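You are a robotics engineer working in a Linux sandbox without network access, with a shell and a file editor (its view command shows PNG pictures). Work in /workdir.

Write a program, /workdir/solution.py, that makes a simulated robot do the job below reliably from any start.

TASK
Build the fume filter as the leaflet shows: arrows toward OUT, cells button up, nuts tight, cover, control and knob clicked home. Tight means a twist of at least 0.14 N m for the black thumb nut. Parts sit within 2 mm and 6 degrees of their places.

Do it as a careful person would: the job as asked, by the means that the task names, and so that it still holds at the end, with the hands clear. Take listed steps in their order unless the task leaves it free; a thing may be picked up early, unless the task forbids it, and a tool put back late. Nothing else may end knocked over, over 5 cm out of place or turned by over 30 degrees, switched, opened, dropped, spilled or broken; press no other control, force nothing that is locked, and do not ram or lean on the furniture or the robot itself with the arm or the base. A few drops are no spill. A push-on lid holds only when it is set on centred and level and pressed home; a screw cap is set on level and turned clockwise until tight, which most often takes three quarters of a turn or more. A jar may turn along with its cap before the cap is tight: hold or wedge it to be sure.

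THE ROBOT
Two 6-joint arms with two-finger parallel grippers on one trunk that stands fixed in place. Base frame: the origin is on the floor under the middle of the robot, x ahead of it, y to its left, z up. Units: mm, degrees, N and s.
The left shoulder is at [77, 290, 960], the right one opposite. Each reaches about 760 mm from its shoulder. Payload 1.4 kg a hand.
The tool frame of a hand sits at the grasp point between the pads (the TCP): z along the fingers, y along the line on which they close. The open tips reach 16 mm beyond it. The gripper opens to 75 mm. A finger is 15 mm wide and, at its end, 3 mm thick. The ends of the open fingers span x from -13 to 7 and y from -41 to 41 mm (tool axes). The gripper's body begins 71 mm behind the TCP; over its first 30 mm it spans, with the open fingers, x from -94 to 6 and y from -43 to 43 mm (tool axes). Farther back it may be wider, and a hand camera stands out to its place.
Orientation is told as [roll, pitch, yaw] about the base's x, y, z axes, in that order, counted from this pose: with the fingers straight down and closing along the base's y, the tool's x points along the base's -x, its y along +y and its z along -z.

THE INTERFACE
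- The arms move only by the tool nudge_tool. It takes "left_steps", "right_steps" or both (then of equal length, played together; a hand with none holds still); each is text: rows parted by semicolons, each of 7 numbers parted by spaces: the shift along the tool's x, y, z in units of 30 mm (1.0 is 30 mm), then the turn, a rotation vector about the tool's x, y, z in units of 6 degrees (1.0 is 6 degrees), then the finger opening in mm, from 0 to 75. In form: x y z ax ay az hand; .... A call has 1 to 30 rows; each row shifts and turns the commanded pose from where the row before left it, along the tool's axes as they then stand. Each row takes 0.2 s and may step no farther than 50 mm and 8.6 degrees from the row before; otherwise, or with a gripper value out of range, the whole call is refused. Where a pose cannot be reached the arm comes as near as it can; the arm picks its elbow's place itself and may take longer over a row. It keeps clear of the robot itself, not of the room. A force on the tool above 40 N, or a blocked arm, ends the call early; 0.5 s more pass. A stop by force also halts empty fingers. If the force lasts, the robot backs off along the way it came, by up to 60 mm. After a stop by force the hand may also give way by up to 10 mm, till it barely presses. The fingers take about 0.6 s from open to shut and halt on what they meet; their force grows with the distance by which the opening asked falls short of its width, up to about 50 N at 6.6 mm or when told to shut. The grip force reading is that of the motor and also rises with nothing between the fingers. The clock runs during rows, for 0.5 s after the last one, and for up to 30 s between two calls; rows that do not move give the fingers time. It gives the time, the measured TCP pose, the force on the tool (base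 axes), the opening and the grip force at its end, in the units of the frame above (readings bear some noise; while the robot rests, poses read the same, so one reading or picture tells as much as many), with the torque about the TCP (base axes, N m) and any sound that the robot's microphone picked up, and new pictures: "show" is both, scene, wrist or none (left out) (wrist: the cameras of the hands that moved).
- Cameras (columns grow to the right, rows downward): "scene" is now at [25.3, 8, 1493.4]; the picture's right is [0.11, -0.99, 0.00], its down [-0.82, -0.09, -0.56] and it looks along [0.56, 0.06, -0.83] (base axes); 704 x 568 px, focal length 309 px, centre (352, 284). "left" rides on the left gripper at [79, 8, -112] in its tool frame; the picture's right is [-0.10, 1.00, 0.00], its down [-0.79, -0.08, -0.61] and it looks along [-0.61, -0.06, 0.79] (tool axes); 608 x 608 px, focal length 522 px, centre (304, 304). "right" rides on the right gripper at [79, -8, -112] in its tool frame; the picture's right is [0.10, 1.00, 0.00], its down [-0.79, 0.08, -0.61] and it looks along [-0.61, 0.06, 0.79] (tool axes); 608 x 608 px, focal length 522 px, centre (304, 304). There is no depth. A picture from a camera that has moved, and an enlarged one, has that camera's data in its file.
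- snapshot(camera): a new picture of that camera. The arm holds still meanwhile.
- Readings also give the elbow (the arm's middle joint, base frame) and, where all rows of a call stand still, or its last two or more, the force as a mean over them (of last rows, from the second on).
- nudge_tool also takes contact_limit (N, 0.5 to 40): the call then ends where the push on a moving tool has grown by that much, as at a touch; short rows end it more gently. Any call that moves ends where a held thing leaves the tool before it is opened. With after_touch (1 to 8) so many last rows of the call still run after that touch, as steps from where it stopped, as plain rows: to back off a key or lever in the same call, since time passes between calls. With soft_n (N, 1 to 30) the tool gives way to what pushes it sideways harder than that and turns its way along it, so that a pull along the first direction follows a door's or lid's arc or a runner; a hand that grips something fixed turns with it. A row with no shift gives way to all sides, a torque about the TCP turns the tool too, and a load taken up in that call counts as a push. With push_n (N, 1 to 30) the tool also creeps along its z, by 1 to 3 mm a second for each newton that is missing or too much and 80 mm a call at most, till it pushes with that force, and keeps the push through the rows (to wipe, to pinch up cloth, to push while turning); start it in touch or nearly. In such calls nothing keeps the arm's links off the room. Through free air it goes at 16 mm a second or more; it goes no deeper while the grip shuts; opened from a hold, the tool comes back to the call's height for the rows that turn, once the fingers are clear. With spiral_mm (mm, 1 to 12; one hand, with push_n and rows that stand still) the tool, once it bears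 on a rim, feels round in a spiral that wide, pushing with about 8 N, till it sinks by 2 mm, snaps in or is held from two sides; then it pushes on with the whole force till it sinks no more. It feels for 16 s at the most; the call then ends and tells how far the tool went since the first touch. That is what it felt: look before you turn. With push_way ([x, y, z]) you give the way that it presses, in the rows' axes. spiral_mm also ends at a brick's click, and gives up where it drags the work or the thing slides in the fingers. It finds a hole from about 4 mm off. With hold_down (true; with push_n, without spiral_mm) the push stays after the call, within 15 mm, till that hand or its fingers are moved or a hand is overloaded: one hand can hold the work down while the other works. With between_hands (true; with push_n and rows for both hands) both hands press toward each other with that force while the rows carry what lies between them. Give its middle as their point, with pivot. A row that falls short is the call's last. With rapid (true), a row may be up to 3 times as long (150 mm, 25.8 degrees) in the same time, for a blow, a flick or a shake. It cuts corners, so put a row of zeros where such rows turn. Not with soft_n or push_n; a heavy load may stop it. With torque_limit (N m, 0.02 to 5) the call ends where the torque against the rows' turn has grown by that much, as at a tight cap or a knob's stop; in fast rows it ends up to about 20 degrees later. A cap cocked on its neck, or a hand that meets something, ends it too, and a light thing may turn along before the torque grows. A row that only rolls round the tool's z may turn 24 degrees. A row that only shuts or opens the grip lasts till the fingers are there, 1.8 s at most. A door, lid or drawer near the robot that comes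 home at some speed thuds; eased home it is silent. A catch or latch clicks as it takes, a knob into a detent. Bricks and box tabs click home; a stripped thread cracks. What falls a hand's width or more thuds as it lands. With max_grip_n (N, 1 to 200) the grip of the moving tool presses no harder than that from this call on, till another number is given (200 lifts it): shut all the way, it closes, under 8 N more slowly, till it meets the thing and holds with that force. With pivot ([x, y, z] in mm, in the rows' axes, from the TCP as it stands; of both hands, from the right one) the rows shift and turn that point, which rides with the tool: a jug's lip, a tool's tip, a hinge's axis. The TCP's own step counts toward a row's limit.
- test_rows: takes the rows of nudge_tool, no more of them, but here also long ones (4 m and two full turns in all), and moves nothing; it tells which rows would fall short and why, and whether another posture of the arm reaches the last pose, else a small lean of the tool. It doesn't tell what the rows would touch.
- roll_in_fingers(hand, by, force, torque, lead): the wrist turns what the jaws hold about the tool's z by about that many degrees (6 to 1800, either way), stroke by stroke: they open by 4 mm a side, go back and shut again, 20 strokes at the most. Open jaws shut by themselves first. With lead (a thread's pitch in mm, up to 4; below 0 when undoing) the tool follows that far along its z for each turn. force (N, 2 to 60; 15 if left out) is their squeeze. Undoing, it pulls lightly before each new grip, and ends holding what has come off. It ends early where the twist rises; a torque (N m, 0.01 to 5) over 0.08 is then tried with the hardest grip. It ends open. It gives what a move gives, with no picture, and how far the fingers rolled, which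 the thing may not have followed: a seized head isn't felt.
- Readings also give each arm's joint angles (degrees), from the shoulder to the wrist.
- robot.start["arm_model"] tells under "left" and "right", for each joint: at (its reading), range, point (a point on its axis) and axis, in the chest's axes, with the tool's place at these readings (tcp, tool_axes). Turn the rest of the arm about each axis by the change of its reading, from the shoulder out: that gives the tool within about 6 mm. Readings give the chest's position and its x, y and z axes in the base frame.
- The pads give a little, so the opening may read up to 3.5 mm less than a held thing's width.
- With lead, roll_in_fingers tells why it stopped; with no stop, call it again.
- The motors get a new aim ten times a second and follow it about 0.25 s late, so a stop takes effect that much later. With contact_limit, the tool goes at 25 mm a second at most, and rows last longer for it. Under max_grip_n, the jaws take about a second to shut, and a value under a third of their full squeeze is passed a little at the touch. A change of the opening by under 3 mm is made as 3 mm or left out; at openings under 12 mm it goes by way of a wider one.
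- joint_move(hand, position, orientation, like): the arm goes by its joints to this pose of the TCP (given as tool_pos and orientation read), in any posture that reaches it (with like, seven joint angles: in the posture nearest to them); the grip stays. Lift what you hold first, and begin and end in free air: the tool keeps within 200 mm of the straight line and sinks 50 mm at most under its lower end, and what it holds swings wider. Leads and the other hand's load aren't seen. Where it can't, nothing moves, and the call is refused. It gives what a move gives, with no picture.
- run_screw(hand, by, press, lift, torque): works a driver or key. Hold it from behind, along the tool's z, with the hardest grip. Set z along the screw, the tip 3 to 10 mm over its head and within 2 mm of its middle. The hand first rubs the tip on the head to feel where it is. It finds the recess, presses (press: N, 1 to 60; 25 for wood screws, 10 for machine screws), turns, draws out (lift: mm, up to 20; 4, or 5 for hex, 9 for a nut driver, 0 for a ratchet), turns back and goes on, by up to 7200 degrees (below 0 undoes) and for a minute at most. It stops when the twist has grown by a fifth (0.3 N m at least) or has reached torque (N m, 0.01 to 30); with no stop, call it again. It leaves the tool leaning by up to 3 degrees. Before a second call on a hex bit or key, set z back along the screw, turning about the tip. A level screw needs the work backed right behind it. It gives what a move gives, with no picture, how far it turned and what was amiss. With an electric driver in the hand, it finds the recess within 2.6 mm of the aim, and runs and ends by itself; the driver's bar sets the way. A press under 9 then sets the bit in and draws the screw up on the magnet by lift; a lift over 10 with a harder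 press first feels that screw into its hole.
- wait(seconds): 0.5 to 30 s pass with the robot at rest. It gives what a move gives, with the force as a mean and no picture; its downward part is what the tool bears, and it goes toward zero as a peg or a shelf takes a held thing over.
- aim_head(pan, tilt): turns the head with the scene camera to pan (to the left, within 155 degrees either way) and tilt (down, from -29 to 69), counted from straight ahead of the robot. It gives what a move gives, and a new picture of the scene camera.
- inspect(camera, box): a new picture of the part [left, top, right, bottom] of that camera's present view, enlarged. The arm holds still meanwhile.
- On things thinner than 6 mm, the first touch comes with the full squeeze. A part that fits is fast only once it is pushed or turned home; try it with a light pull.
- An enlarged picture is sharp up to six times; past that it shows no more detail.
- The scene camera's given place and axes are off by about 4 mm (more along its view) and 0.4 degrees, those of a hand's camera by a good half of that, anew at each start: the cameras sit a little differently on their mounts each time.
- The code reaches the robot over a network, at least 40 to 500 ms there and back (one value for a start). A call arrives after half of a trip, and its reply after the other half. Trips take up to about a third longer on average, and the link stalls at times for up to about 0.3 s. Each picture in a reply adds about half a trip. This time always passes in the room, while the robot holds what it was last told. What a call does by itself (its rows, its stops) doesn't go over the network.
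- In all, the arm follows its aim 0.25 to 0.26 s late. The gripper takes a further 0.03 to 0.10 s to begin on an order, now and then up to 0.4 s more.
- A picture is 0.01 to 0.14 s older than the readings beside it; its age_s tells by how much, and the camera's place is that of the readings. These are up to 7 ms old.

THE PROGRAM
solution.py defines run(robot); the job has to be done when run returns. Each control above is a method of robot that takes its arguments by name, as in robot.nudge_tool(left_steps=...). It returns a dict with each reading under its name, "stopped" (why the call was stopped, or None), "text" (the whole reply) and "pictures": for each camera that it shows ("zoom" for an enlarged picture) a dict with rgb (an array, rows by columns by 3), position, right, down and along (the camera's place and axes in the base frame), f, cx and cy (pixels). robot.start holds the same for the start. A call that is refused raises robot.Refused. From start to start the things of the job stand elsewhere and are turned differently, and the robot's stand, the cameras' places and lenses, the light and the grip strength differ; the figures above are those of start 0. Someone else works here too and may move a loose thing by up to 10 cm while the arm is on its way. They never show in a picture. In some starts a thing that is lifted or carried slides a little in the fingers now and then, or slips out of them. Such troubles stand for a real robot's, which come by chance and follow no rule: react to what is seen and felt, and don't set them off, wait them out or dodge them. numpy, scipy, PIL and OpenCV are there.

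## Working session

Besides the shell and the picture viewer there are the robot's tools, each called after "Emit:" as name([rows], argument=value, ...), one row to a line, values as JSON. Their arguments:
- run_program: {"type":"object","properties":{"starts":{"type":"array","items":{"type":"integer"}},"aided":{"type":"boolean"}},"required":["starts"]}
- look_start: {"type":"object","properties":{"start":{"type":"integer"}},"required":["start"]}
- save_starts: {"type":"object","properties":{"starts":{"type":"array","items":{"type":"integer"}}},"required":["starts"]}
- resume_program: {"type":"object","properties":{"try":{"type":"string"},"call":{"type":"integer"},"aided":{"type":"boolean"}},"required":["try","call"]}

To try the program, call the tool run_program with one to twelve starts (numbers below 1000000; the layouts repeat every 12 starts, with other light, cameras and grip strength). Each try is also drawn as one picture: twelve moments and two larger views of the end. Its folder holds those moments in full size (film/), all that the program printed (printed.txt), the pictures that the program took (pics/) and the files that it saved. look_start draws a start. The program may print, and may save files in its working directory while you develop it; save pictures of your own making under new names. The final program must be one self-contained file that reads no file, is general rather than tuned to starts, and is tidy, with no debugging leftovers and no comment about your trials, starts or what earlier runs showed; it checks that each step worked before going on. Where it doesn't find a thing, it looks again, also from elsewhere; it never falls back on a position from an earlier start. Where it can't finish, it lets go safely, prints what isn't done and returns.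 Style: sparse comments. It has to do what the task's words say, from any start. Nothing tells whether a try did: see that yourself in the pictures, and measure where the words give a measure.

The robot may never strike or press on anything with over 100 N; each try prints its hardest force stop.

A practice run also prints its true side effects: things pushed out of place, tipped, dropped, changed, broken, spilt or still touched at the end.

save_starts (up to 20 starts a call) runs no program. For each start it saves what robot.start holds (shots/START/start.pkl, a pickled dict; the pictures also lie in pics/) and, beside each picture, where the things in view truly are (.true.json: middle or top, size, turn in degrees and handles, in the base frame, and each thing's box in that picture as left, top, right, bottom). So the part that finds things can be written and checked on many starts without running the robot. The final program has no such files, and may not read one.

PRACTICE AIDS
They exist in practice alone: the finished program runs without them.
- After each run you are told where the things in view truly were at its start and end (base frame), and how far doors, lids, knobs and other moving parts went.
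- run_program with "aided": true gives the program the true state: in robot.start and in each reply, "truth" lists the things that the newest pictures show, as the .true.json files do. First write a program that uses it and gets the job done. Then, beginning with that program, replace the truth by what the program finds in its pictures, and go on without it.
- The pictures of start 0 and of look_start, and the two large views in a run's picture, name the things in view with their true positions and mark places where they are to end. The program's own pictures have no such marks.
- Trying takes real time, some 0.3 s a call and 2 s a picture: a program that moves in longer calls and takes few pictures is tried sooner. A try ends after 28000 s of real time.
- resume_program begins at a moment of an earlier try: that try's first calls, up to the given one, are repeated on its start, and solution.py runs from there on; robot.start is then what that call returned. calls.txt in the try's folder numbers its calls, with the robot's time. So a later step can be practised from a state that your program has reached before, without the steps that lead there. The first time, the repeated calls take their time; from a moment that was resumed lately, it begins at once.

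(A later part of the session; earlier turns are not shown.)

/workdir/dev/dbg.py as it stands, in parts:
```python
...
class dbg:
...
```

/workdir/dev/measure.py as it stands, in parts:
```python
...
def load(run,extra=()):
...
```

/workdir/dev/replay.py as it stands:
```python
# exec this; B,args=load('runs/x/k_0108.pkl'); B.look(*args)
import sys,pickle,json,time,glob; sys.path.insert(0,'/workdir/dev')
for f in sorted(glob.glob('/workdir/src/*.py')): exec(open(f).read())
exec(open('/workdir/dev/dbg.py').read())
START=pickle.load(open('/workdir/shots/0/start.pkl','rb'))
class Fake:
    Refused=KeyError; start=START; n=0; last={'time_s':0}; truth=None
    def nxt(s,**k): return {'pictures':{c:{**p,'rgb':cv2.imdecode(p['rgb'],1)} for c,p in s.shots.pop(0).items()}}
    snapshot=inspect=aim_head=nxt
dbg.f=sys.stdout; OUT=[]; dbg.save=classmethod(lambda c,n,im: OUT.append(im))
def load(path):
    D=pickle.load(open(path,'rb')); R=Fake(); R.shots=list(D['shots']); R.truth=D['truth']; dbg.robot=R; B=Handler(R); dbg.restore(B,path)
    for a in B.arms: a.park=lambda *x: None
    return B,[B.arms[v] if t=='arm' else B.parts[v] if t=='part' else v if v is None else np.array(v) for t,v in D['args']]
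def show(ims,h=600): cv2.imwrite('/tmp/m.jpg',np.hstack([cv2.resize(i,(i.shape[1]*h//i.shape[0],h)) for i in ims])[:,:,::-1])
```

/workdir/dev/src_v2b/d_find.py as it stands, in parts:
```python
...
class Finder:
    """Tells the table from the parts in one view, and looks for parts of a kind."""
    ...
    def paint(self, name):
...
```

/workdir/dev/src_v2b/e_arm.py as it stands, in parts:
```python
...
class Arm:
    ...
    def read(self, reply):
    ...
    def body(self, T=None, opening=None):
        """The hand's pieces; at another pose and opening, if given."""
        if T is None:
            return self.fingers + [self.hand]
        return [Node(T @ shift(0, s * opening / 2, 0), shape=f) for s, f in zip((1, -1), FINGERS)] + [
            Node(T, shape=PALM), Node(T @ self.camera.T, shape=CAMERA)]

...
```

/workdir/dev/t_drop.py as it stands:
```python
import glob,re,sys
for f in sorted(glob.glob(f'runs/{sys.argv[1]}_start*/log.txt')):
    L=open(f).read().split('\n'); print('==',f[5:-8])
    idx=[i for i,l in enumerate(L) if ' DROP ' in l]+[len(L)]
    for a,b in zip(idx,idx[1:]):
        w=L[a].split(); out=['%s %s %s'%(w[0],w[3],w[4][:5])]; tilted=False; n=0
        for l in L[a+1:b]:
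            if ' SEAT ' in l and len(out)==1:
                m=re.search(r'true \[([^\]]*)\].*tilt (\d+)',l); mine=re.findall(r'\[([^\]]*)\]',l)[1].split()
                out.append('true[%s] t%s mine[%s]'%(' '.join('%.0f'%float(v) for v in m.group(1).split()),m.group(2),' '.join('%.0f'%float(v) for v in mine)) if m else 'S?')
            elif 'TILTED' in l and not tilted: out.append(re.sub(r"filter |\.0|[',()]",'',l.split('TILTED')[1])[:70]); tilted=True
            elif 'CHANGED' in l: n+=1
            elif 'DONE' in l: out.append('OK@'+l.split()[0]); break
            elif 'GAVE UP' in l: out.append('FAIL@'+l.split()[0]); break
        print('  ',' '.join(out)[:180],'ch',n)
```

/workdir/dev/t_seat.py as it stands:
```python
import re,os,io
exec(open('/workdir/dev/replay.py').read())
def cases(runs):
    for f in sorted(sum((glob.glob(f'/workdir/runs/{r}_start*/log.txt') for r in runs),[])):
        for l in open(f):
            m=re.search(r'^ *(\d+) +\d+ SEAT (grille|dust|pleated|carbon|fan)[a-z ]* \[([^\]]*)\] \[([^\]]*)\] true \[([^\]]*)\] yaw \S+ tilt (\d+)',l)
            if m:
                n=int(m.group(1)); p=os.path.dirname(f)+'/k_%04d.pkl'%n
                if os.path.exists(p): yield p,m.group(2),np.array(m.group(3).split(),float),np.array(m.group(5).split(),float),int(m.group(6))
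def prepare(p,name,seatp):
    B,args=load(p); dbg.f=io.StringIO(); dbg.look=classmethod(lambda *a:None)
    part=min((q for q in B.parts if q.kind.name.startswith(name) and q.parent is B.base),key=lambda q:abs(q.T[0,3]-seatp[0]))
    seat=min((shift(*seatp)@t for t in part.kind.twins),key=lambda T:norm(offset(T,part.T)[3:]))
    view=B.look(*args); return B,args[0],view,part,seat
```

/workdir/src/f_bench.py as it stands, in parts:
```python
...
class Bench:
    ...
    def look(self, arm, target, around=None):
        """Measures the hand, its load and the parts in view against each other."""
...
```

Emit:
run_program(starts=[192,195,198,203], aided=true)

```text
start 192: the program ran to its end; ended at 1083 s after 623 calls; force stops 0; side effects: none; picture: runs/054_start192/film.png
truly, at the start (base frame, mm): filter base middle [560.0, -7.0, 780.0], turned -68.0 degrees; filter grille middle [443.0, 383.0, 765.0], turned -81.0 degrees; dust filter middle [397.0, 202.0, 765.0], turned -67.0 degrees; pleated filter middle [569.0, 238.0, 765.0], turned -84.0 degrees; carbon cartridge middle [483.0, 264.0, 765.0], turned -98.0 degrees; carbon cartridge middle [561.0, 144.0, 765.0], turned -89.0 degrees; filter fan middle [566.0, 301.0, 765.0], turned -94.0 degrees; filter grille middle [691.0, 122.0, 765.0], turned -123.0 degrees; filter hood middle [627.0, -223.0, 764.0], turned -95.0 degrees; damper ring middle [512.0, -137.0, 744.0], turned -92.0 degrees; battery cell middle [508.0, 199.0, 758.0], turned -125.0 degrees; damper ring middle [515.0, -175.0, 744.0], turned -91.0 degrees; battery cell middle [376.0, 69.0, 758.0], turned -62.0 degrees; black thumb nut middle [442.0, -256.0, 747.0], turned -81.0 degrees; black thumb nut middle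 [557.0, -337.0, 747.0], turned -113.0 degrees; cell cover middle [431.0, -197.0, 752.0], turned -59.0 degrees
truly, at the end (base frame, mm): filter base middle [430.0, -58.0, 780.0], turned -130.0 degrees; filter grille middle [476.0, -20.0, 771.0], turned -130.0 degrees; dust filter middle [466.0, -31.0, 771.0], turned -130.0 degrees; pleated filter middle [452.0, -47.0, 771.0], turned -130.0 degrees; carbon cartridge middle [437.0, -65.0, 771.0], turned -130.0 degrees; carbon cartridge middle [424.0, -79.0, 771.0], turned -130.0 degrees; filter fan middle [411.0, -96.0, 771.0], turned -130.0 degrees; filter grille middle [399.0, -110.0, 771.0], turned -130.0 degrees; filter hood middle [627.0, -223.0, 764.0], turned -95.0 degrees; damper ring middle [512.0, -272.0, 744.0], turned -93.0 degrees; battery cell middle [508.0, 199.0, 758.0], turned -125.0 degrees; damper ring middle [515.0, -175.0, 744.0], turned -91.0 degrees; battery cell middle [376.0, 69.0, 758.0], turned -62.0 degrees; black thumb nut middle [442.0, -256.0, 747.0], turned -81.0 degrees; black thumb nut middle [557.0, -337.0, 747.0], turned -113.0 degrees; cell cover middle [418.0, -197.0, 752.0], turned 31.0 degrees

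start 195: the program ran to its end; ended at 1649 s after 1064 calls; force stops 0; side effects: none; picture: runs/054_start195/film.png
truly, at the start (base frame, mm): filter base middle [559.0, 22.0, 780.0], turned -64.0 degrees; filter grille middle [530.0, 283.0, 765.0], turned -53.0 degrees; dust filter middle [396.0, 207.0, 765.0], turned -102.0 degrees; pleated filter middle [535.0, 356.0, 765.0], turned -61.0 degrees; carbon cartridge middle [422.0, 258.0, 765.0], turned -95.0 degrees; carbon cartridge middle [679.0, 191.0, 765.0], turned -82.0 degrees; filter fan middle [601.0, 259.0, 765.0], turned -109.0 degrees; filter grille middle [677.0, 147.0, 765.0], turned -93.0 degrees; filter hood middle [720.0, -197.0, 764.0], turned -88.0 degrees; damper ring middle [392.0, -28.0, 744.0], turned -102.0 degrees; battery cell middle [395.0, 90.0, 758.0], turned -117.0 degrees; damper ring middle [516.0, -122.0, 744.0], turned -72.0 degrees; battery cell middle [518.0, 213.0, 758.0], turned -92.0 degrees; black thumb nut middle [572.0, -217.0, 747.0], turned -71.0 degrees; black thumb nut middle [463.0, -362.0, 747.0], turned -62.0 degrees; cell cover middle [395.0, -299.0, 752.0], turned -47.0 degrees
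truly, at the end (base frame, mm): filter base middle [431.0, -53.0, 780.0], turned -134.0 degrees; filter grille middle [479.0, -18.0, 771.0], turned -134.0 degrees; dust filter middle [469.0, -28.0, 771.0], turned -133.0 degrees; pleated filter middle [454.0, -44.0, 771.0], turned -134.0 degrees; carbon cartridge middle [438.0, -61.0, 771.0], turned -133.0 degrees; carbon cartridge middle [424.0, -74.0, 771.0], turned -134.0 degrees; filter fan middle [410.0, -90.0, 771.0], turned -134.0 degrees; filter grille middle [397.0, -103.0, 771.0], turned -134.0 degrees; filter hood middle [720.0, -197.0, 764.0], turned -88.0 degrees; damper ring middle [426.0, -205.0, 744.0], turned -132.0 degrees; battery cell middle [395.0, 90.0, 758.0], turned -117.0 degrees; damper ring middle [531.0, -298.0, 744.0], turned -103.0 degrees; battery cell middle [518.0, 213.0, 758.0], turned -92.0 degrees; black thumb nut middle [572.0, -217.0, 747.0], turned -71.0 degrees; black thumb nut middle [463.0, -362.0, 747.0], turned -62.0 degrees; cell cover middle [395.0, -299.0, 752.0], turned -47.0 degrees

start 198: the program ran to its end; ended at 1529 s after 816 calls; force stops 0; side effects: none; picture: runs/054_start198/film.png
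truly, at the start (base frame, mm): filter base middle [605.0, 55.0, 780.0], turned -97.0 degrees; filter grille middle [474.0, 361.0, 765.0], turned -69.0 degrees; dust filter middle [490.0, 116.0, 765.0], turned -81.0 degrees; pleated filter middle [577.0, 353.0, 765.0], turned -107.0 degrees; carbon cartridge middle [419.0, 252.0, 765.0], turned -88.0 degrees; carbon cartridge middle [686.0, 193.0, 765.0], turned -65.0 degrees; filter fan middle [543.0, 296.0, 765.0], turned -81.0 degrees; filter grille middle [692.0, 268.0, 765.0], turned -114.0 degrees; filter hood middle [725.0, -200.0, 764.0], turned -87.0 degrees; damper ring middle [615.0, -113.0, 744.0], turned -72.0 degrees; battery cell middle [533.0, 222.0, 758.0], turned -82.0 degrees; battery cell middle [419.0, 142.0, 758.0], turned -97.0 degrees; black thumb nut middle [562.0, -154.0, 747.0], turned -104.0 degrees; black thumb nut middle [467.0, -368.0, 747.0], turned -62.0 degrees; cell cover middle [381.0, -202.0, 752.0], turned -65.0 degrees; speed control middle [388.0, -121.0, 755.0], turned -90.0 degrees
truly, at the end (base frame, mm): filter base middle [431.0, -52.0, 780.0], turned -134.0 degrees; filter grille middle [480.0, -16.0, 771.0], turned -134.0 degrees; dust filter middle [469.0, -27.0, 780.0], turned -142.0 degrees; pleated filter middle [577.0, 353.0, 765.0], turned -107.0 degrees; carbon cartridge middle [419.0, 252.0, 765.0], turned -88.0 degrees; carbon cartridge middle [686.0, 193.0, 765.0], turned -65.0 degrees; filter fan middle [543.0, 296.0, 765.0], turned -81.0 degrees; filter grille middle [397.0, -101.0, 771.0], turned -134.0 degrees; filter hood middle [725.0, -200.0, 764.0], turned -87.0 degrees; battery cell middle [533.0, 222.0, 758.0], turned -82.0 degrees; damper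 ring middle [487.0, -241.0, 744.0], turned -129.0 degrees; battery cell middle [419.0, 142.0, 758.0], turned -97.0 degrees; black thumb nut middle [562.0, -154.0, 747.0], turned -104.0 degrees; black thumb nut middle [467.0, -368.0, 747.0], turned -62.0 degrees; cell cover middle [381.0, -202.0, 752.0], turned -65.0 degrees; speed control middle [442.0, -297.0, 755.0], turned -89.0 degrees
gave up dust filter no dust filter is to be seen

start 203: the program ran to its end; ended at 515 s after 324 calls; force stops 0; side effects: none; picture: runs/054_start203/film.png
truly, at the start (base frame, mm): filter base middle [549.0, 42.0, 780.0], turned -100.0 degrees; filter grille middle [384.0, 236.0, 765.0], turned -52.0 degrees; dust filter middle [458.0, 254.0, 765.0], turned -90.0 degrees; pleated filter middle [556.0, 356.0, 765.0], turned -94.0 degrees; carbon cartridge middle [579.0, 277.0, 765.0], turned -102.0 degrees; carbon cartridge middle [516.0, 173.0, 765.0], turned -93.0 degrees; filter fan middle [646.0, 162.0, 765.0], turned -114.0 degrees; filter grille middle [691.0, 238.0, 765.0], turned -84.0 degrees; filter hood middle [647.0, -264.0, 764.0], turned -122.0 degrees; damper ring middle [617.0, -109.0, 744.0], turned -76.0 degrees; battery cell middle [435.0, 32.0, 758.0], turned -80.0 degrees; damper ring middle [503.0, -179.0, 744.0], turned -74.0 degrees; battery cell middle [448.0, 163.0, 758.0], turned -110.0 degrees; cell cover middle [418.0, -332.0, 752.0], turned -54.0 degrees; speed control middle [458.0, -195.0, 755.0], turned -86.0 degrees; speed knob middle [392.0, -111.0, 747.0], turned -122.0 degrees
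truly, at the end (base frame, mm): filter base middle [424.0, -60.0, 780.0], turned -134.0 degrees; filter grille middle [473.0, -24.0, 771.0], turned -134.0 degrees; dust filter middle [461.0, -36.0, 781.0], turned -123.0 degrees; pleated filter middle [556.0, 356.0, 765.0], turned -94.0 degrees; carbon cartridge middle [579.0, 277.0, 765.0], turned -102.0 degrees; carbon cartridge middle [516.0, 173.0, 765.0], turned -93.0 degrees; filter fan middle [646.0, 162.0, 765.0], turned -114.0 degrees; filter grille middle [390.0, -109.0, 771.0], turned -134.0 degrees; filter hood middle [647.0, -264.0, 764.0], turned -122.0 degrees; damper ring middle [617.0, -109.0, 744.0], turned -76.0 degrees; battery cell middle [407.0, 117.0, 758.0], turned -139.0 degrees; damper ring middle [503.0, -179.0, 744.0], turned -74.0 degrees; battery cell middle [448.0, 163.0, 758.0], turned -110.0 degrees; black thumb nut middle [535.0, -266.0, 747.0], turned -85.0 degrees; black thumb nut middle [493.0, -276.0, 747.0], turned -73.0 degrees; cell cover middle [418.0, -332.0, 752.0], turned -54.0 degrees
gave up dust filter the dust filter cannot be reached
```

```bash
cd /workdir; python dev/t_drop.py 054; for s in 203; do tac runs/054_start$s/log.txt | awk '/ DROP /{print;exit}{print}' | tac | cut -c1-220 | head -40; done
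```

```text
== 054_start192
   192 swing grill true[-59 10 40] t31 mine[0 -3 10 28 -0 -1]  [grille [-59 10 40] 31] OK@274 ch 0
   337 fall grill true[60 10 31] t0 mine[0 -0 0 -0 -0 -0] OK@345 ch 0
   377 swing dust true[-40 9 41] t49 mine[2 -2 10 -41 2 4]  [dust filter [-40 9 41] 49] OK@430 ch 0
   541 swing carbo true[19 11 40] t30 mine[0 1 9 -30 -1 -0]  [dust filter [-44 10 31] 90 carbon cartridge [19 11 40] 30] OK@582 ch 0
   608 fall fan true[41 10 31] t0 mine[0 -0 0 -0 -0 -0] OK@616 ch 0
== 054_start195
   197 fall grill true[-60 12 40] t30 mine[0 1 9 -30 -1 0]  [grille [-60 12 40] 30] OK@308 ch 0
   371 swing grill true[58 12 40] t33 mine[-3 -2 15 -27 4 -3]  [grille [58 12 40] 33] OK@423 ch 0
   623 swing carbo true[20 11 40] t34 mine[-0 -7 13 24 -1 -1]  [carbon cartridge [20 11 40] 34] OK@700 ch 0
   727 fall fan true[41 8 41] t47 mine[-2 -2 10 -43 5 -4]  [fan [41 8 41] 47] OK@1057 ch 2
== 054_start198
   280 swing dust true[-44 10 40] t36 mine[-1 1 13 -45 6 -4]  [dust filter [-44 10 40] 36] FAIL@812 ch 10
== 054_start203
   261 swing dust true[-43 10 41] t45 mine[-1 1 8 -42 -5 -0]  [dust filter [-43 10 41] 45] FAIL@320 ch 2
 261   393 DROP swing dust filter [ 2.7 -2.6  0. ]
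 267   399   look l [-0.1  1.3 -1.6 -0.1  0.1  0.1] base:0.65 hood:0.50[ 3.1 -5.2  0.   0.   0.   0.2] cell:0.83[-0.5 -2.7  0.   0.  -0.  -0.5] dust:0.21[-0.8  0.2 -3.2 -0.3  2.8 -2.5] knob:0.85 damp:0.61[-1.1  0.7 -0.  
 267   399    sits 0.24 [ 0.2 -0.  17.9 -0.   0.2 -0.5] 0.43
 267   399    askew [ -1.1   1.4   8.1 -41.9  -4.9  -0.2] gain 0.42
 267   399 SEAT dust filter [-44.6  10.   31. ] [ -1.1   1.4   8.1 -41.9  -4.9  -0.2] true [-43.    9.9  41. ] yaw 11.00 tilt 45 [745.0, 816.0] real 281
 267   399 NOT HOME dust filter
 274   409   base? 0 0.63 [ 2.4 -2.1 -0.3  0.1 -0.  -0.2]
 274   409 survey level 739.33 missing ['dust filter'] real 289
 274   409 TILTED [('dust filter', [-43.0, 10.0, 41.0], 45)]
 274   409 look around dust filter
 277   416   look l [ 0.5 -1.5  0.9  0.2 -0.3 -0.2] base:0.62 carb:0.87 cell:0.74 cell:0.72[-0.4  2.3 -0.  -0.  -0.   0.1] fan:0.49[ 1.4  3.   0.   0.  -0.   3.4] gril:0.63
 280   420   look l [ 0.   0.5 -1.4  0.1  0.2  0. ] base:0.60 cell:0.74 gril:0.87 gril:0.56
 280   420 stage dust filter [470.6 -48.6 761.3] right 15.66 50.00 8.74
 286   438   look r [-0.9  0.8 -1.  -0.8 -0.2 -0. ] base:0.69 cell:0.65[-0.9 -3.2 -0.   0.   0.  -0.7] gril:0.75 gril:0.82 dust:0.30[ 2.   1.8  2.7  9.2  7.9 -1.4]
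 286   438 CHANGED the dust filter is not where it was
 294   449   base? 0 0.64 [ 0.7 -0.2 -0.   0.1 -0.1  0.1]
 294   449 survey level 739.33 missing ['dust filter'] real 312
 294   449 TILTED [('dust filter', [-43.0, 10.0, 41.0], 45)]
 294   449 look around dust filter
 297   456   look l [-0.2 -0.   0.5  0.1 -0.2 -0.1] base:0.62 carb:0.84 cell:0.73 cell:0.68 fan:0.58[ 1.1  0.8  0.   0.  -0.  -2.6] gril:0.91 gril:0.60
 300   460   look l [ 0.2  0.  -0.7  0.1  0.2  0. ] base:0.60 cell:0.73 gril:0.84 gril:0.55
 300   460 stage dust filter [470.6 -47.1 762.3] right 16.94 50.00 7.04
 306   477   look r [-0.3  0.4 -0.7 -0.3 -0.2 -0.1] base:0.75 cell:0.45[-0.1 -2.8 -0.  -0.   0.  -0. ] gril:0.85 gril:0.62 dust:0.26[ 0.4  2.6 -4.7  7.7  7.   1.7]
 306   477 CHANGED the dust filter is not where it was
 314   488   base? 0 0.64 [ 0.7 -0.2 -0.   0.1 -0.1  0.1]
 314   488 survey level 739.33 missing ['dust filter'] real 333
 314   488 TILTED [('dust filter', [-43.0, 10.0, 41.0], 45)]
 314   488 look around dust filter
 317   495   look l [-0.3 -0.3  0.2  0.1 -0.2 -0.1] base:0.62 carb:0.85 cell:0.73 cell:0.72 fan:0.56 gril:0.91 gril:0.61
 320   499   look l [ 0.1 -0.1 -0.8  0.2  0.1  0. ] base:0.59 cell:0.73 gril:0.84 gril:0.58
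 320   499 GAVE UP dust filter the dust filter cannot be reached
 324   515 TILTED [('dust filter', [-43.0, 10.0, 41.0], 45)]
```

```bash
cd /workdir; for s in 198; do tac runs/054_start$s/log.txt | awk '/ DROP /{print;exit}{print}' | tac | grep -v "settle" | sed 's/ \(hood\|cell\|knob\|damp\|thum\|spee\|plea\|carb\|fan\):[0-9.]*\(\[[^]]*\]\)\?//g' | cut -c1-200 | head -70; done
```

```text
 280   482 DROP swing dust filter [ 3.2 -3.1  0. ]
 286   489   look l [-0.4  0.2 -1.6  0.   0.2 -0.1] base:0.63 dust:0.53[-1.5 -3.8  6.9  1.8  3.5 -5.8] gril:0.57 gril:0.83
 286   489    sits 0.25 [-0.1  0.   3.7 -0.1 -0.2 -1.7] 0.45
 286   489    askew [ -1.    1.2  12.6 -45.1   6.1  -3.5] gain 0.71
 286   489 SEAT dust filter [-44.6  10.   31. ] [ -1.    1.2  12.6 -45.1   6.1  -3.5] true [-44.4  10.   40. ] yaw -8.00 tilt 36 [745.0, 815.0] real 331
 286   489 NOT HOME dust filter
 293   500   base? 0 0.64 [-0.1 -1.3 -0.3  0.  -0.1 -0.1]
 293   500 survey level 736.27 missing [] real 340
 293   500 TILTED [('dust filter', [-44.0, 10.0, 40.0], 36)]
 293   500 fetch dust filter [-45.6  11.2  43.6] right 8.18 12.00 25.28
 297   517   look r [ 0.9 -2.2 -0.4 -0.1 -0.3  0.1] base:0.65 dust:0.40[ 1.   7.8  2.2  2.9  0.1 -1.5] gril:0.70 gril:0.82
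 300   520   look r [-0.5 -0.4 -1.2 -0.1  0.1 -0. ] base:0.68 dust:0.42[ 0.7  3.8  1.9  5.4 -0.9 -1.8] gril:0.70 gril:0.79
 303   523   look r [-0.   0.5  0.   0.1 -0.1 -0. ] base:0.67 dust:0.52[ 0.  -1.   3.2 -0.  -0.6 -1.3] gril:0.67 gril:0.79
 310   534   look r [-0.2  0.3  1.1  0.  -0.   0. ] base:0.67 dust:0.55[ 0.4  2.1  3.5  0.6 -0.7 -0.3] gril:0.74 gril:0.80
 310   534  landed [-2.2  0.3 -5.2  0.7 -0.   0.2] 1.13
 311   537  take dust filter [-2.2  0.2  1.4  0.7 -0.   0.2]
 313   540  gap 0.00 12.00 31.00
 315   543 CHANGED the dust filter was not gripped
 324   556   base? 0 0.59 [ 0.5  1.6 -0.1 -0.  -0.1 -0.1]
 324   556   base? 0 0.59 [ 0.5  1.6 -0.1 -0.  -0.1 -0.1]
 324   556   base? 0 0.59 [ 0.5  1.6 -0.1 -0.  -0.1 -0.1]
 324   556 survey level 736.27 missing [] real 384
 324   556 TILTED [('dust filter', [-44.0, 10.0, 40.0], 36)]
 324   556 fetch dust filter [-43.4  23.8  54.4] right 6.04 12.00 16.46
 328   582   look r [ 0.2  0.1 -0.2 -0.  -0.1 -0.1] base:0.66 dust:0.47[ 0.8  2.5  1.9 -2.  -0.2  2.3] gril:0.71 gril:0.81
 331   585   look r [-0.3  0.2  0.1  0.1 -0.   0. ] base:0.67 dust:0.40[-0.   1.7 -2.9  2.1 -0.1 -0.8] gril:0.72 gril:0.76
 334   588   look r [-0.1 -0.2 -1.  -0.   0.1  0. ] base:0.66 dust:0.43 gril:0.70 gril:0.77
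 337   593   look r [-0.3  0.5  1.   0.  -0.1 -0.1] base:0.67 dust:0.45[-0.6  0.5  1.   1.6 -0.2 -0.1] gril:0.73 gril:0.84
 337   593  landed [-0.3  0.  -3.1  1.2  1.1  0.3] 0.33
 339   597  take dust filter [-0.8  0.2  0.9  1.3  1.   0.3]
 341   600  gap 0.00 12.00 30.90
 343   602 CHANGED the dust filter was not gripped
 352   616   base? 0 0.59 [ 0.3  0.8 -0.  -0.  -0.1  0.1]
 352   616   base? 0 0.59 [ 0.3  0.8 -0.  -0.  -0.1  0.1]
 352   616   base? 0 0.59 [ 0.3  0.8 -0.  -0.  -0.1  0.1]
 352   616 survey level 736.27 missing [] real 423
 352   616 TILTED [('dust filter', [-44.0, 10.0, 40.0], 36)]
 352   616 fetch dust filter [-43.1  27.   53.9] right 6.28 12.00 15.45
 355   637   look r [-0.   0.6 -0.1 -0.7 -0.2  0. ] base:0.68 dust:0.43[ 2.3 -4.1  9.3 -4.6 -0.4  0.4] gril:0.58 gril:0.77
 358   640   look r [-0.2  0.6  0.   0.  -0.  -0. ] base:0.67 dust:0.53[-0.2 -3.1  1.8  1.2  0.2  0. ] gril:0.73 gril:0.77
 361   644   look r [-0.  -0.6 -1.2 -0.1  0.1  0. ] base:0.67 dust:0.56[ 0.  -2.3 -1.5 -0.  -0.2 -0.8] gril:0.69 gril:0.77
 364   648   look r [-0.   0.4  1.3 -0.1  0.  -0. ] base:0.70 dust:0.55[-0.8 -3.4 -2.2 -4.2 -0.   0.3] gril:0.70 gril:0.72
 364   648  landed [ 0.8 -2.   3.5 -2.9 -3.1 -0.3] 0.91
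 369   656   look r [ 0. -0. -0. -0.  0.  0.] base:0.70 dust:0.55[-1.  -0.9  4.4 -2.6  1.5  1.2] gril:0.64 gril:0.78
 369   656  landed [ 0.5 -0.7 -5.5 -2.9 -0.6 -1.5] 0.56
 373   662   look r [-0.2  0.2  0.  -0.   0.  -0. ] base:0.70 dust:0.56[ 1.1  0.4  3.1  0.2 -0.9 -0.8] gril:0.71 gril:0.70
 373   662  landed [ 0.1  2.6 -0.   0.7 -0.9  1.2] 1.16
 376   667  take dust filter [ 0.8  2.9 -2.   0.9 -1.2  1.2]
 378   670  gap 0.00 12.00 31.90
 380   672 CHANGED the dust filter was not gripped
 388   681   base? 0 0.58 [-1.7  1.2 -0.  -0.  -0.1  0.2]
 388   681   base? 0 0.58 [-1.7  1.2 -0.  -0.  -0.1  0.2]
 388   681   base? 0 0.58 [-1.7  1.2 -0.  -0.  -0.1  0.2]
 388   681 survey level 736.27 missing [] real 469
 388   681 TILTED [('dust filter', [-44.0, 10.0, 40.0], 36)]
 388   681 fetch dust filter [-41.7  13.6  68.8] right 7.70 12.00 15.06
 392   711   look r [ 0.4 -0.1  0.3 -0.2 -0.5 -0. ] base:0.65 dust:0.33[-2.1  1.7  1.8  0.8  0.7  1.9] gril:0.68 gril:0.79
 392   711 CHANGED the dust filter is not where it was
 400   723   base? 0 0.65 [ 0. -0.  0. -0. -0. -0.]
 400   723 survey level 736.27 missing ['dust filter'] real 493
 400   723 TILTED [('dust filter', [-44.0, 10.0, 40.0], 36)]
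 400   723 look around dust filter
 403   731   look l [ 0.5 -0.3  0.9  0.1 -0.7  0. ] base:0.62 gril:0.71 gril:0.91
 406   736   look l [-0.4  0.7 -1.   0.  -0.1  0. ] base:0.60 gril:0.55 gril:0.72
 409   743   look l [-0.3 -0.3  1.1  0.3  0.3 -0.1] base:0.78 gril:0.36
 414   754   look r [ 0.6  0.   0.2 -0.2 -0.3 -0. ] base:0.58 gril:0.22 gril:0.74
 417   758   look r [-0.6  1.2 -0.5  0.1  0.2  0.2] base:0.80
 420   765   look r [ 0.2 -1.7 -0.4  0.  -0.3 -0.1] base:0.62 gril:0.55 gril:0.75
 425   776   look l [ 0.   0.9 -0.2  0.   0.1  0.1]
 428   781   look l [-0.2  0.5  0.4 -0.1  0.4  0.1]
```

```bash
cd /workdir; cat src/a_geo.py
cp -r src dev/src_v2c
```

```text
"""Builds the fume filter: finds the parts by colour and outline, brings the base within
reach, and sets each part in by the hand cameras, checking every step."""
import itertools
from types import SimpleNamespace

import cv2
import numpy as np
from scipy.linalg import block_diag
from scipy.spatial import ConvexHull
from scipy.spatial.transform import Rotation

DEG = np.pi / 180
UP = np.array([0.0, 0.0, 1.0])
norm = np.linalg.norm


class Changed(Exception):
    """Things are not where they were thought to be."""


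class Failed(Exception):
    """The job cannot be finished."""


# ---------------------------------------------------------------- frames

def frame(R=None, p=(0, 0, 0)):
    T = np.eye(4)
    if R is not None:
        T[:3, :3] = R
    T[:3, 3] = p
    return T


def shift(x, y, z):
    return frame(p=(x, y, z))


def turn(axis, degrees):
    i, j = (axis + 1) % 3, (axis + 2) % 3
    T = np.eye(4)
    T[i, i] = T[j, j] = np.cos(degrees * DEG)
    T[j, i] = np.sin(degrees * DEG)
    T[i, j] = -T[j, i]
    return T


def inv(T):
    return frame(T[:3, :3].T, -T[:3, :3].T @ T[:3, 3])


def apply(T, P):
    return np.asarray(P, float) @ T[:3, :3].T + T[:3, 3]


def moved(T, x):
    """T shifted by x[:3] and turned about its own origin by x[3:] (degrees, outer axes)."""
    return frame(cv2.Rodrigues(np.asarray(x[3:], float) * DEG)[0] @ T[:3, :3], T[:3, 3] + x[:3])


def offset(A, B):
    """The x with moved(A, x) == B."""
    return np.r_[B[:3, 3] - A[:3, 3], Rotation.from_matrix(B[:3, :3] @ A[:3, :3].T).as_rotvec() / DEG]


def raised(T, h):
    return shift(0, 0, h) @ T


def levelled(T):
    """T turned by the least that makes one of its axes upright."""
    k = abs(T[2, :3]).argmax()
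    up = T[:3, k] * np.sign(T[2, k])
    axis = np.cross(up, UP)
    return moved(T, np.r_[0, 0, 0, axis * angle(up, UP) / (norm(axis) + 1e-12)])


def leans(T):
    return abs(T[2, :3]).max() < np.cos(3 * DEG)


def angle(a, b):
    return np.arccos(np.clip(a @ b / (norm(a) * norm(b)), -1, 1)) / DEG


def bearing(v):
    return np.arctan2(v[1], v[0]) / DEG


def wrap(a, period=360):
    return (a + period / 2) % period - period / 2


# ---------------------------------------------------------------- shapes

class Solid:
    """A convex piece. Its edge samples are rows of point, tangent, two face normals, sharpness."""

    def __init__(self, points, crease=0.5, step=2.5):
        hull = ConvexHull(points)
        eq = hull.equations
        self.corners = hull.points[hull.vertices]
        self.planes = np.unique(eq.round(5), axis=0)
        self.mid = (self.corners.min(0) + self.corners.max(0)) / 2
        self.radius = norm(self.corners - self.mid, axis=1).max()
        rows = [np.zeros((0, 13))]
        for i, k in itertools.product(range(len(eq)), range(3)):
            j = hull.neighbors[i, k]
            fold = eq[i, :3] @ eq[j, :3]
            if j > i and fold < 0.9999:
                a, b = hull.points[np.delete(hull.simplices[i], k)]
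                if norm(b - a) > 1.45 or fold < 0.95 and norm(b - a) > 0.5:
                    rows.append(stroke(a, b, eq[i, :3], eq[j, :3], fold < crease, step))
        self.edges = np.vstack(rows)


def stroke(a, b, n1=UP, n2=UP, sharp=True, step=2.5):
    a, b = np.array(a, float), np.array(b, float)
    n = max(1, round(norm(b - a) / step))
    rest = np.r_[(b - a) / norm(b - a), n1, n2, sharp]
    return np.c_[a + np.outer((np.arange(n) + 0.5) / n, b - a), np.tile(rest, (n, 1))]


def outline(points):
    return np.vstack([stroke(a, b) for a, b in zip(points, np.roll(points, 1, 0))])


def circle(r, z, x=0, y=0, n=32):
    a = np.arange(n) * 2 * np.pi / n
    return np.c_[x + 1.003 * r * np.cos(a), y + 1.003 * r * np.sin(a), np.full(n, z)]


def rect(w, d, z, x=0, y=0, r=0):
    arc = np.linspace(0, 90, 4 if r > 2 else 2 if r else 1)
    return np.array([(x + sx * (w / 2 - r) + r * np.cos((a + 90 * k) * DEG),
                      y + sy * (d / 2 - r) + r * np.sin((a + 90 * k) * DEG), z)
                     for k, (sx, sy) in enumerate(((1, 1), (-1, 1), (-1, -1), (1, -1))) for a in arc])


def block(w, d, z0, z1, x=0, y=0, top=0, foot=0, r=0, **kw):
    levels = ((z0, foot), (z0 + foot, 0), (z1 - top, 0), (z1, top))
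    return Solid(np.vstack([rect(w - 2 * c, d - 2 * c, z, x, y, max(r - c, 0)) for z, c in levels]), **kw)


def drum(r, z0, z1, x=0, y=0, top=0, foot=0, n=32, **kw):
    levels = ((z0, foot), (z0 + foot, 0), (z1 - top, 0), (z1, top))
    return Solid(np.vstack([circle(r - c, z, x, y, n) for z, c in levels]), **kw)


class Shape:
    def __init__(self, solids, marks=()):
        self.solids = solids
        self.edges = np.vstack([s.edges for s in solids] + list(marks))
        self.corners = np.vstack([s.corners for s in solids])
        self.low, self.high = self.corners.min(0), self.corners.max(0)
        self.mid = (self.low + self.high) / 2
        self.radius = norm(self.corners - self.mid, axis=1).max()

    def hides(self, eye, P, grow):
        """Which of the points P lie behind the shape, swollen by grow, as seen from eye."""
        d = P - eye
        length = norm(d, axis=1)
        out = np.zeros(len(P), bool)

        def passing(piece, among):
            c = piece.mid - eye
            t = np.clip(d[among] @ c / length[among], 0, length[among])
            return among[c @ c - 2 * t * (d[among] @ c) / length[among] + t * t < (piece.radius + abs(grow)) ** 2]

        near = passing(self, np.arange(len(P)))
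        for s in self.solids if len(near) else ():
            k = passing(s, near)
            rate = d[k] @ s.planes[:, :3].T
            t = (grow - s.planes[:, :3] @ eye - s.planes[:, 3]) / np.where(abs(rate) < 1e-9, 1e-9, rate)
            enter = np.where(rate <= -1e-9, t, 0).max(1)
            leave = np.where(rate > -1e-9, t, 1).min(1)
            out[k] |= enter < np.minimum(leave, 1)
        return out

    def distance(self, P, within=25.0):
        """A lower bound of each point's distance from the shape, cut off at within."""
        out = np.full(len(P), within)
        near = np.flatnonzero(((P > self.low - within) & (P < self.high + within)).all(1))
        for s in self.solids if len(near) else ():
            out[near] = np.minimum(out[near], (P[near] @ s.planes[:, :3].T + s.planes[:, 3]).max(1))
        return out


class Node:
    """A frame that rides on its parent: a hand, a finger, a camera or a part."""

    def __init__(self, T, parent=None, shape=None, grow=-0.2):
        self.T, self.parent, self.shape, self.grow = T, parent, shape, grow

    @property
    def world(self):
        return self.T if self.parent is None else self.parent.world @ self.T

    def chain(self):
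        return [self] + (self.parent.chain() if self.parent else [])

    def attach(self, parent):
        self.T = self.world if parent is None else inv(parent.world) @ self.world
        self.parent = parent
```

```bash
cd /workdir; cat > /tmp/f.py <<'E'
exec(open('/workdir/dev/t_seat.py').read())
ims=[]
for p,cols in (('054_start203/k_0280',('green','slate')),('054_start195/k_0733',('black','orange')),('053_start180/k_1318',('purple','slate')),('046_start146/'+sorted(os.path.basename(f)[:-4] for f in glob.glob('runs/046_start146/k_*'))[-16],('navy','black'))):
    B,args=load('runs/'+p+'.pkl'); dbg.f=io.StringIO(); dbg.look=classmethod(lambda *a:None)
    v=B.look(args[0],None); F=Finder(v,B.level,args[0].body())
    ims.append(np.vstack([(255*(v.rgb/255.)**.7).astype(np.uint8),np.dstack([F.paint(cols[0]),F.paint(cols[1]),F.blind*.4]).__mul__(255).astype(np.uint8)]))
show(ims,800)
E
python /tmp/f.py
```

```text
Traceback (most recent call last):
  File "/tmp/f.py", line 4, in <module>
    B,args=load('runs/'+p+'.pkl'); dbg.f=io.StringIO(); dbg.look=classmethod(lambda *a:None)
           ~~~~^^^^^^^^^^^^^^^^^^
  File "<string>", line 12, in load
FileNotFoundError: [Errno 2] No such file or directory: 'runs/054_start195/k_0733.pkl'
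```

View /tmp/m.jpg

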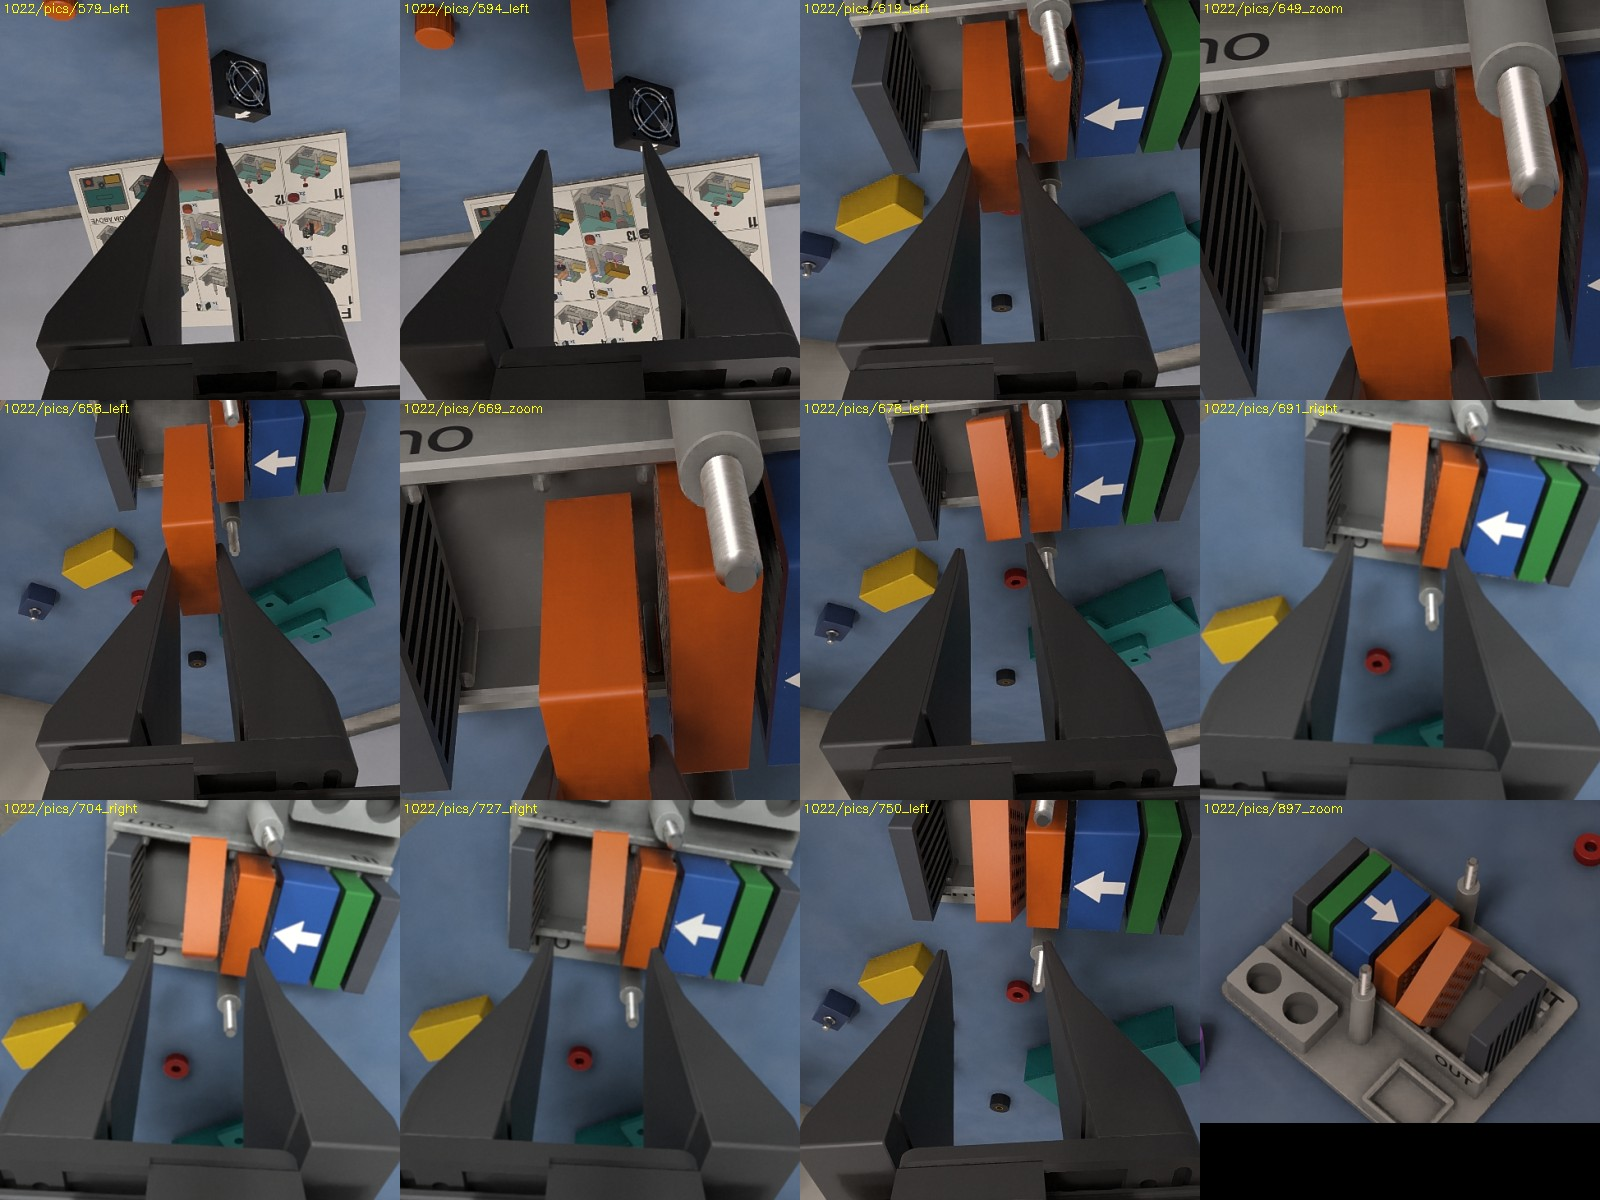

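```bash
cd /workdir; grep -n "SEAT fan" runs/054_start195/log.txt | cut -c1-30 | head -3;  grep "SEAT cell " runs/053_start180/log.txt | cut -c1-30; sed -i "s/k_0733/k_0735/; s/k_1318/k_1322/" /tmp/f.py; ls runs/054_start195/k_07[34]* runs/053_start180/k_13[123]*; python /tmp/f.py
```

```text
352: 735  1120 SEAT fan [40.6 
380: 780  1182 SEAT fan [40.6 
493:1057  1639 SEAT fan [40.6 
1289  2438 SEAT cell [-29. -47
1320  2496 SEAT cell [-55. -47
1727  3323 SEAT cell cover [-4
1751  3365 SEAT cell cover [-4
1774  3405 SEAT cell cover [-4
runs/053_start180/k_1320.pkl
runs/053_start180/k_1330.pkl
runs/053_start180/k_1333.pkl
runs/053_start180/k_1336.pkl
runs/054_start195/k_0735.pkl
runs/054_start195/k_0745.pkl
runs/054_start195/k_0749.pklTraceback (most recent call last):
  File "/tmp/f.py", line 4, in <module>
    B,args=load('runs/'+p+'.pkl'); dbg.f=io.StringIO(); dbg.look=classmethod(lambda *a:None)
           ~~~~^^^^^^^^^^^^^^^^^^
  File "<string>", line 12, in load
FileNotFoundError: [Errno 2] No such file or directory: 'runs/053_start180/k_1322.pkl'
```

```bash
cd /workdir; sed -i "s/k_1322/k_1320/" /tmp/f.py; rm /tmp/m.jpg; python /tmp/f.py
```

```text
(no output)
```

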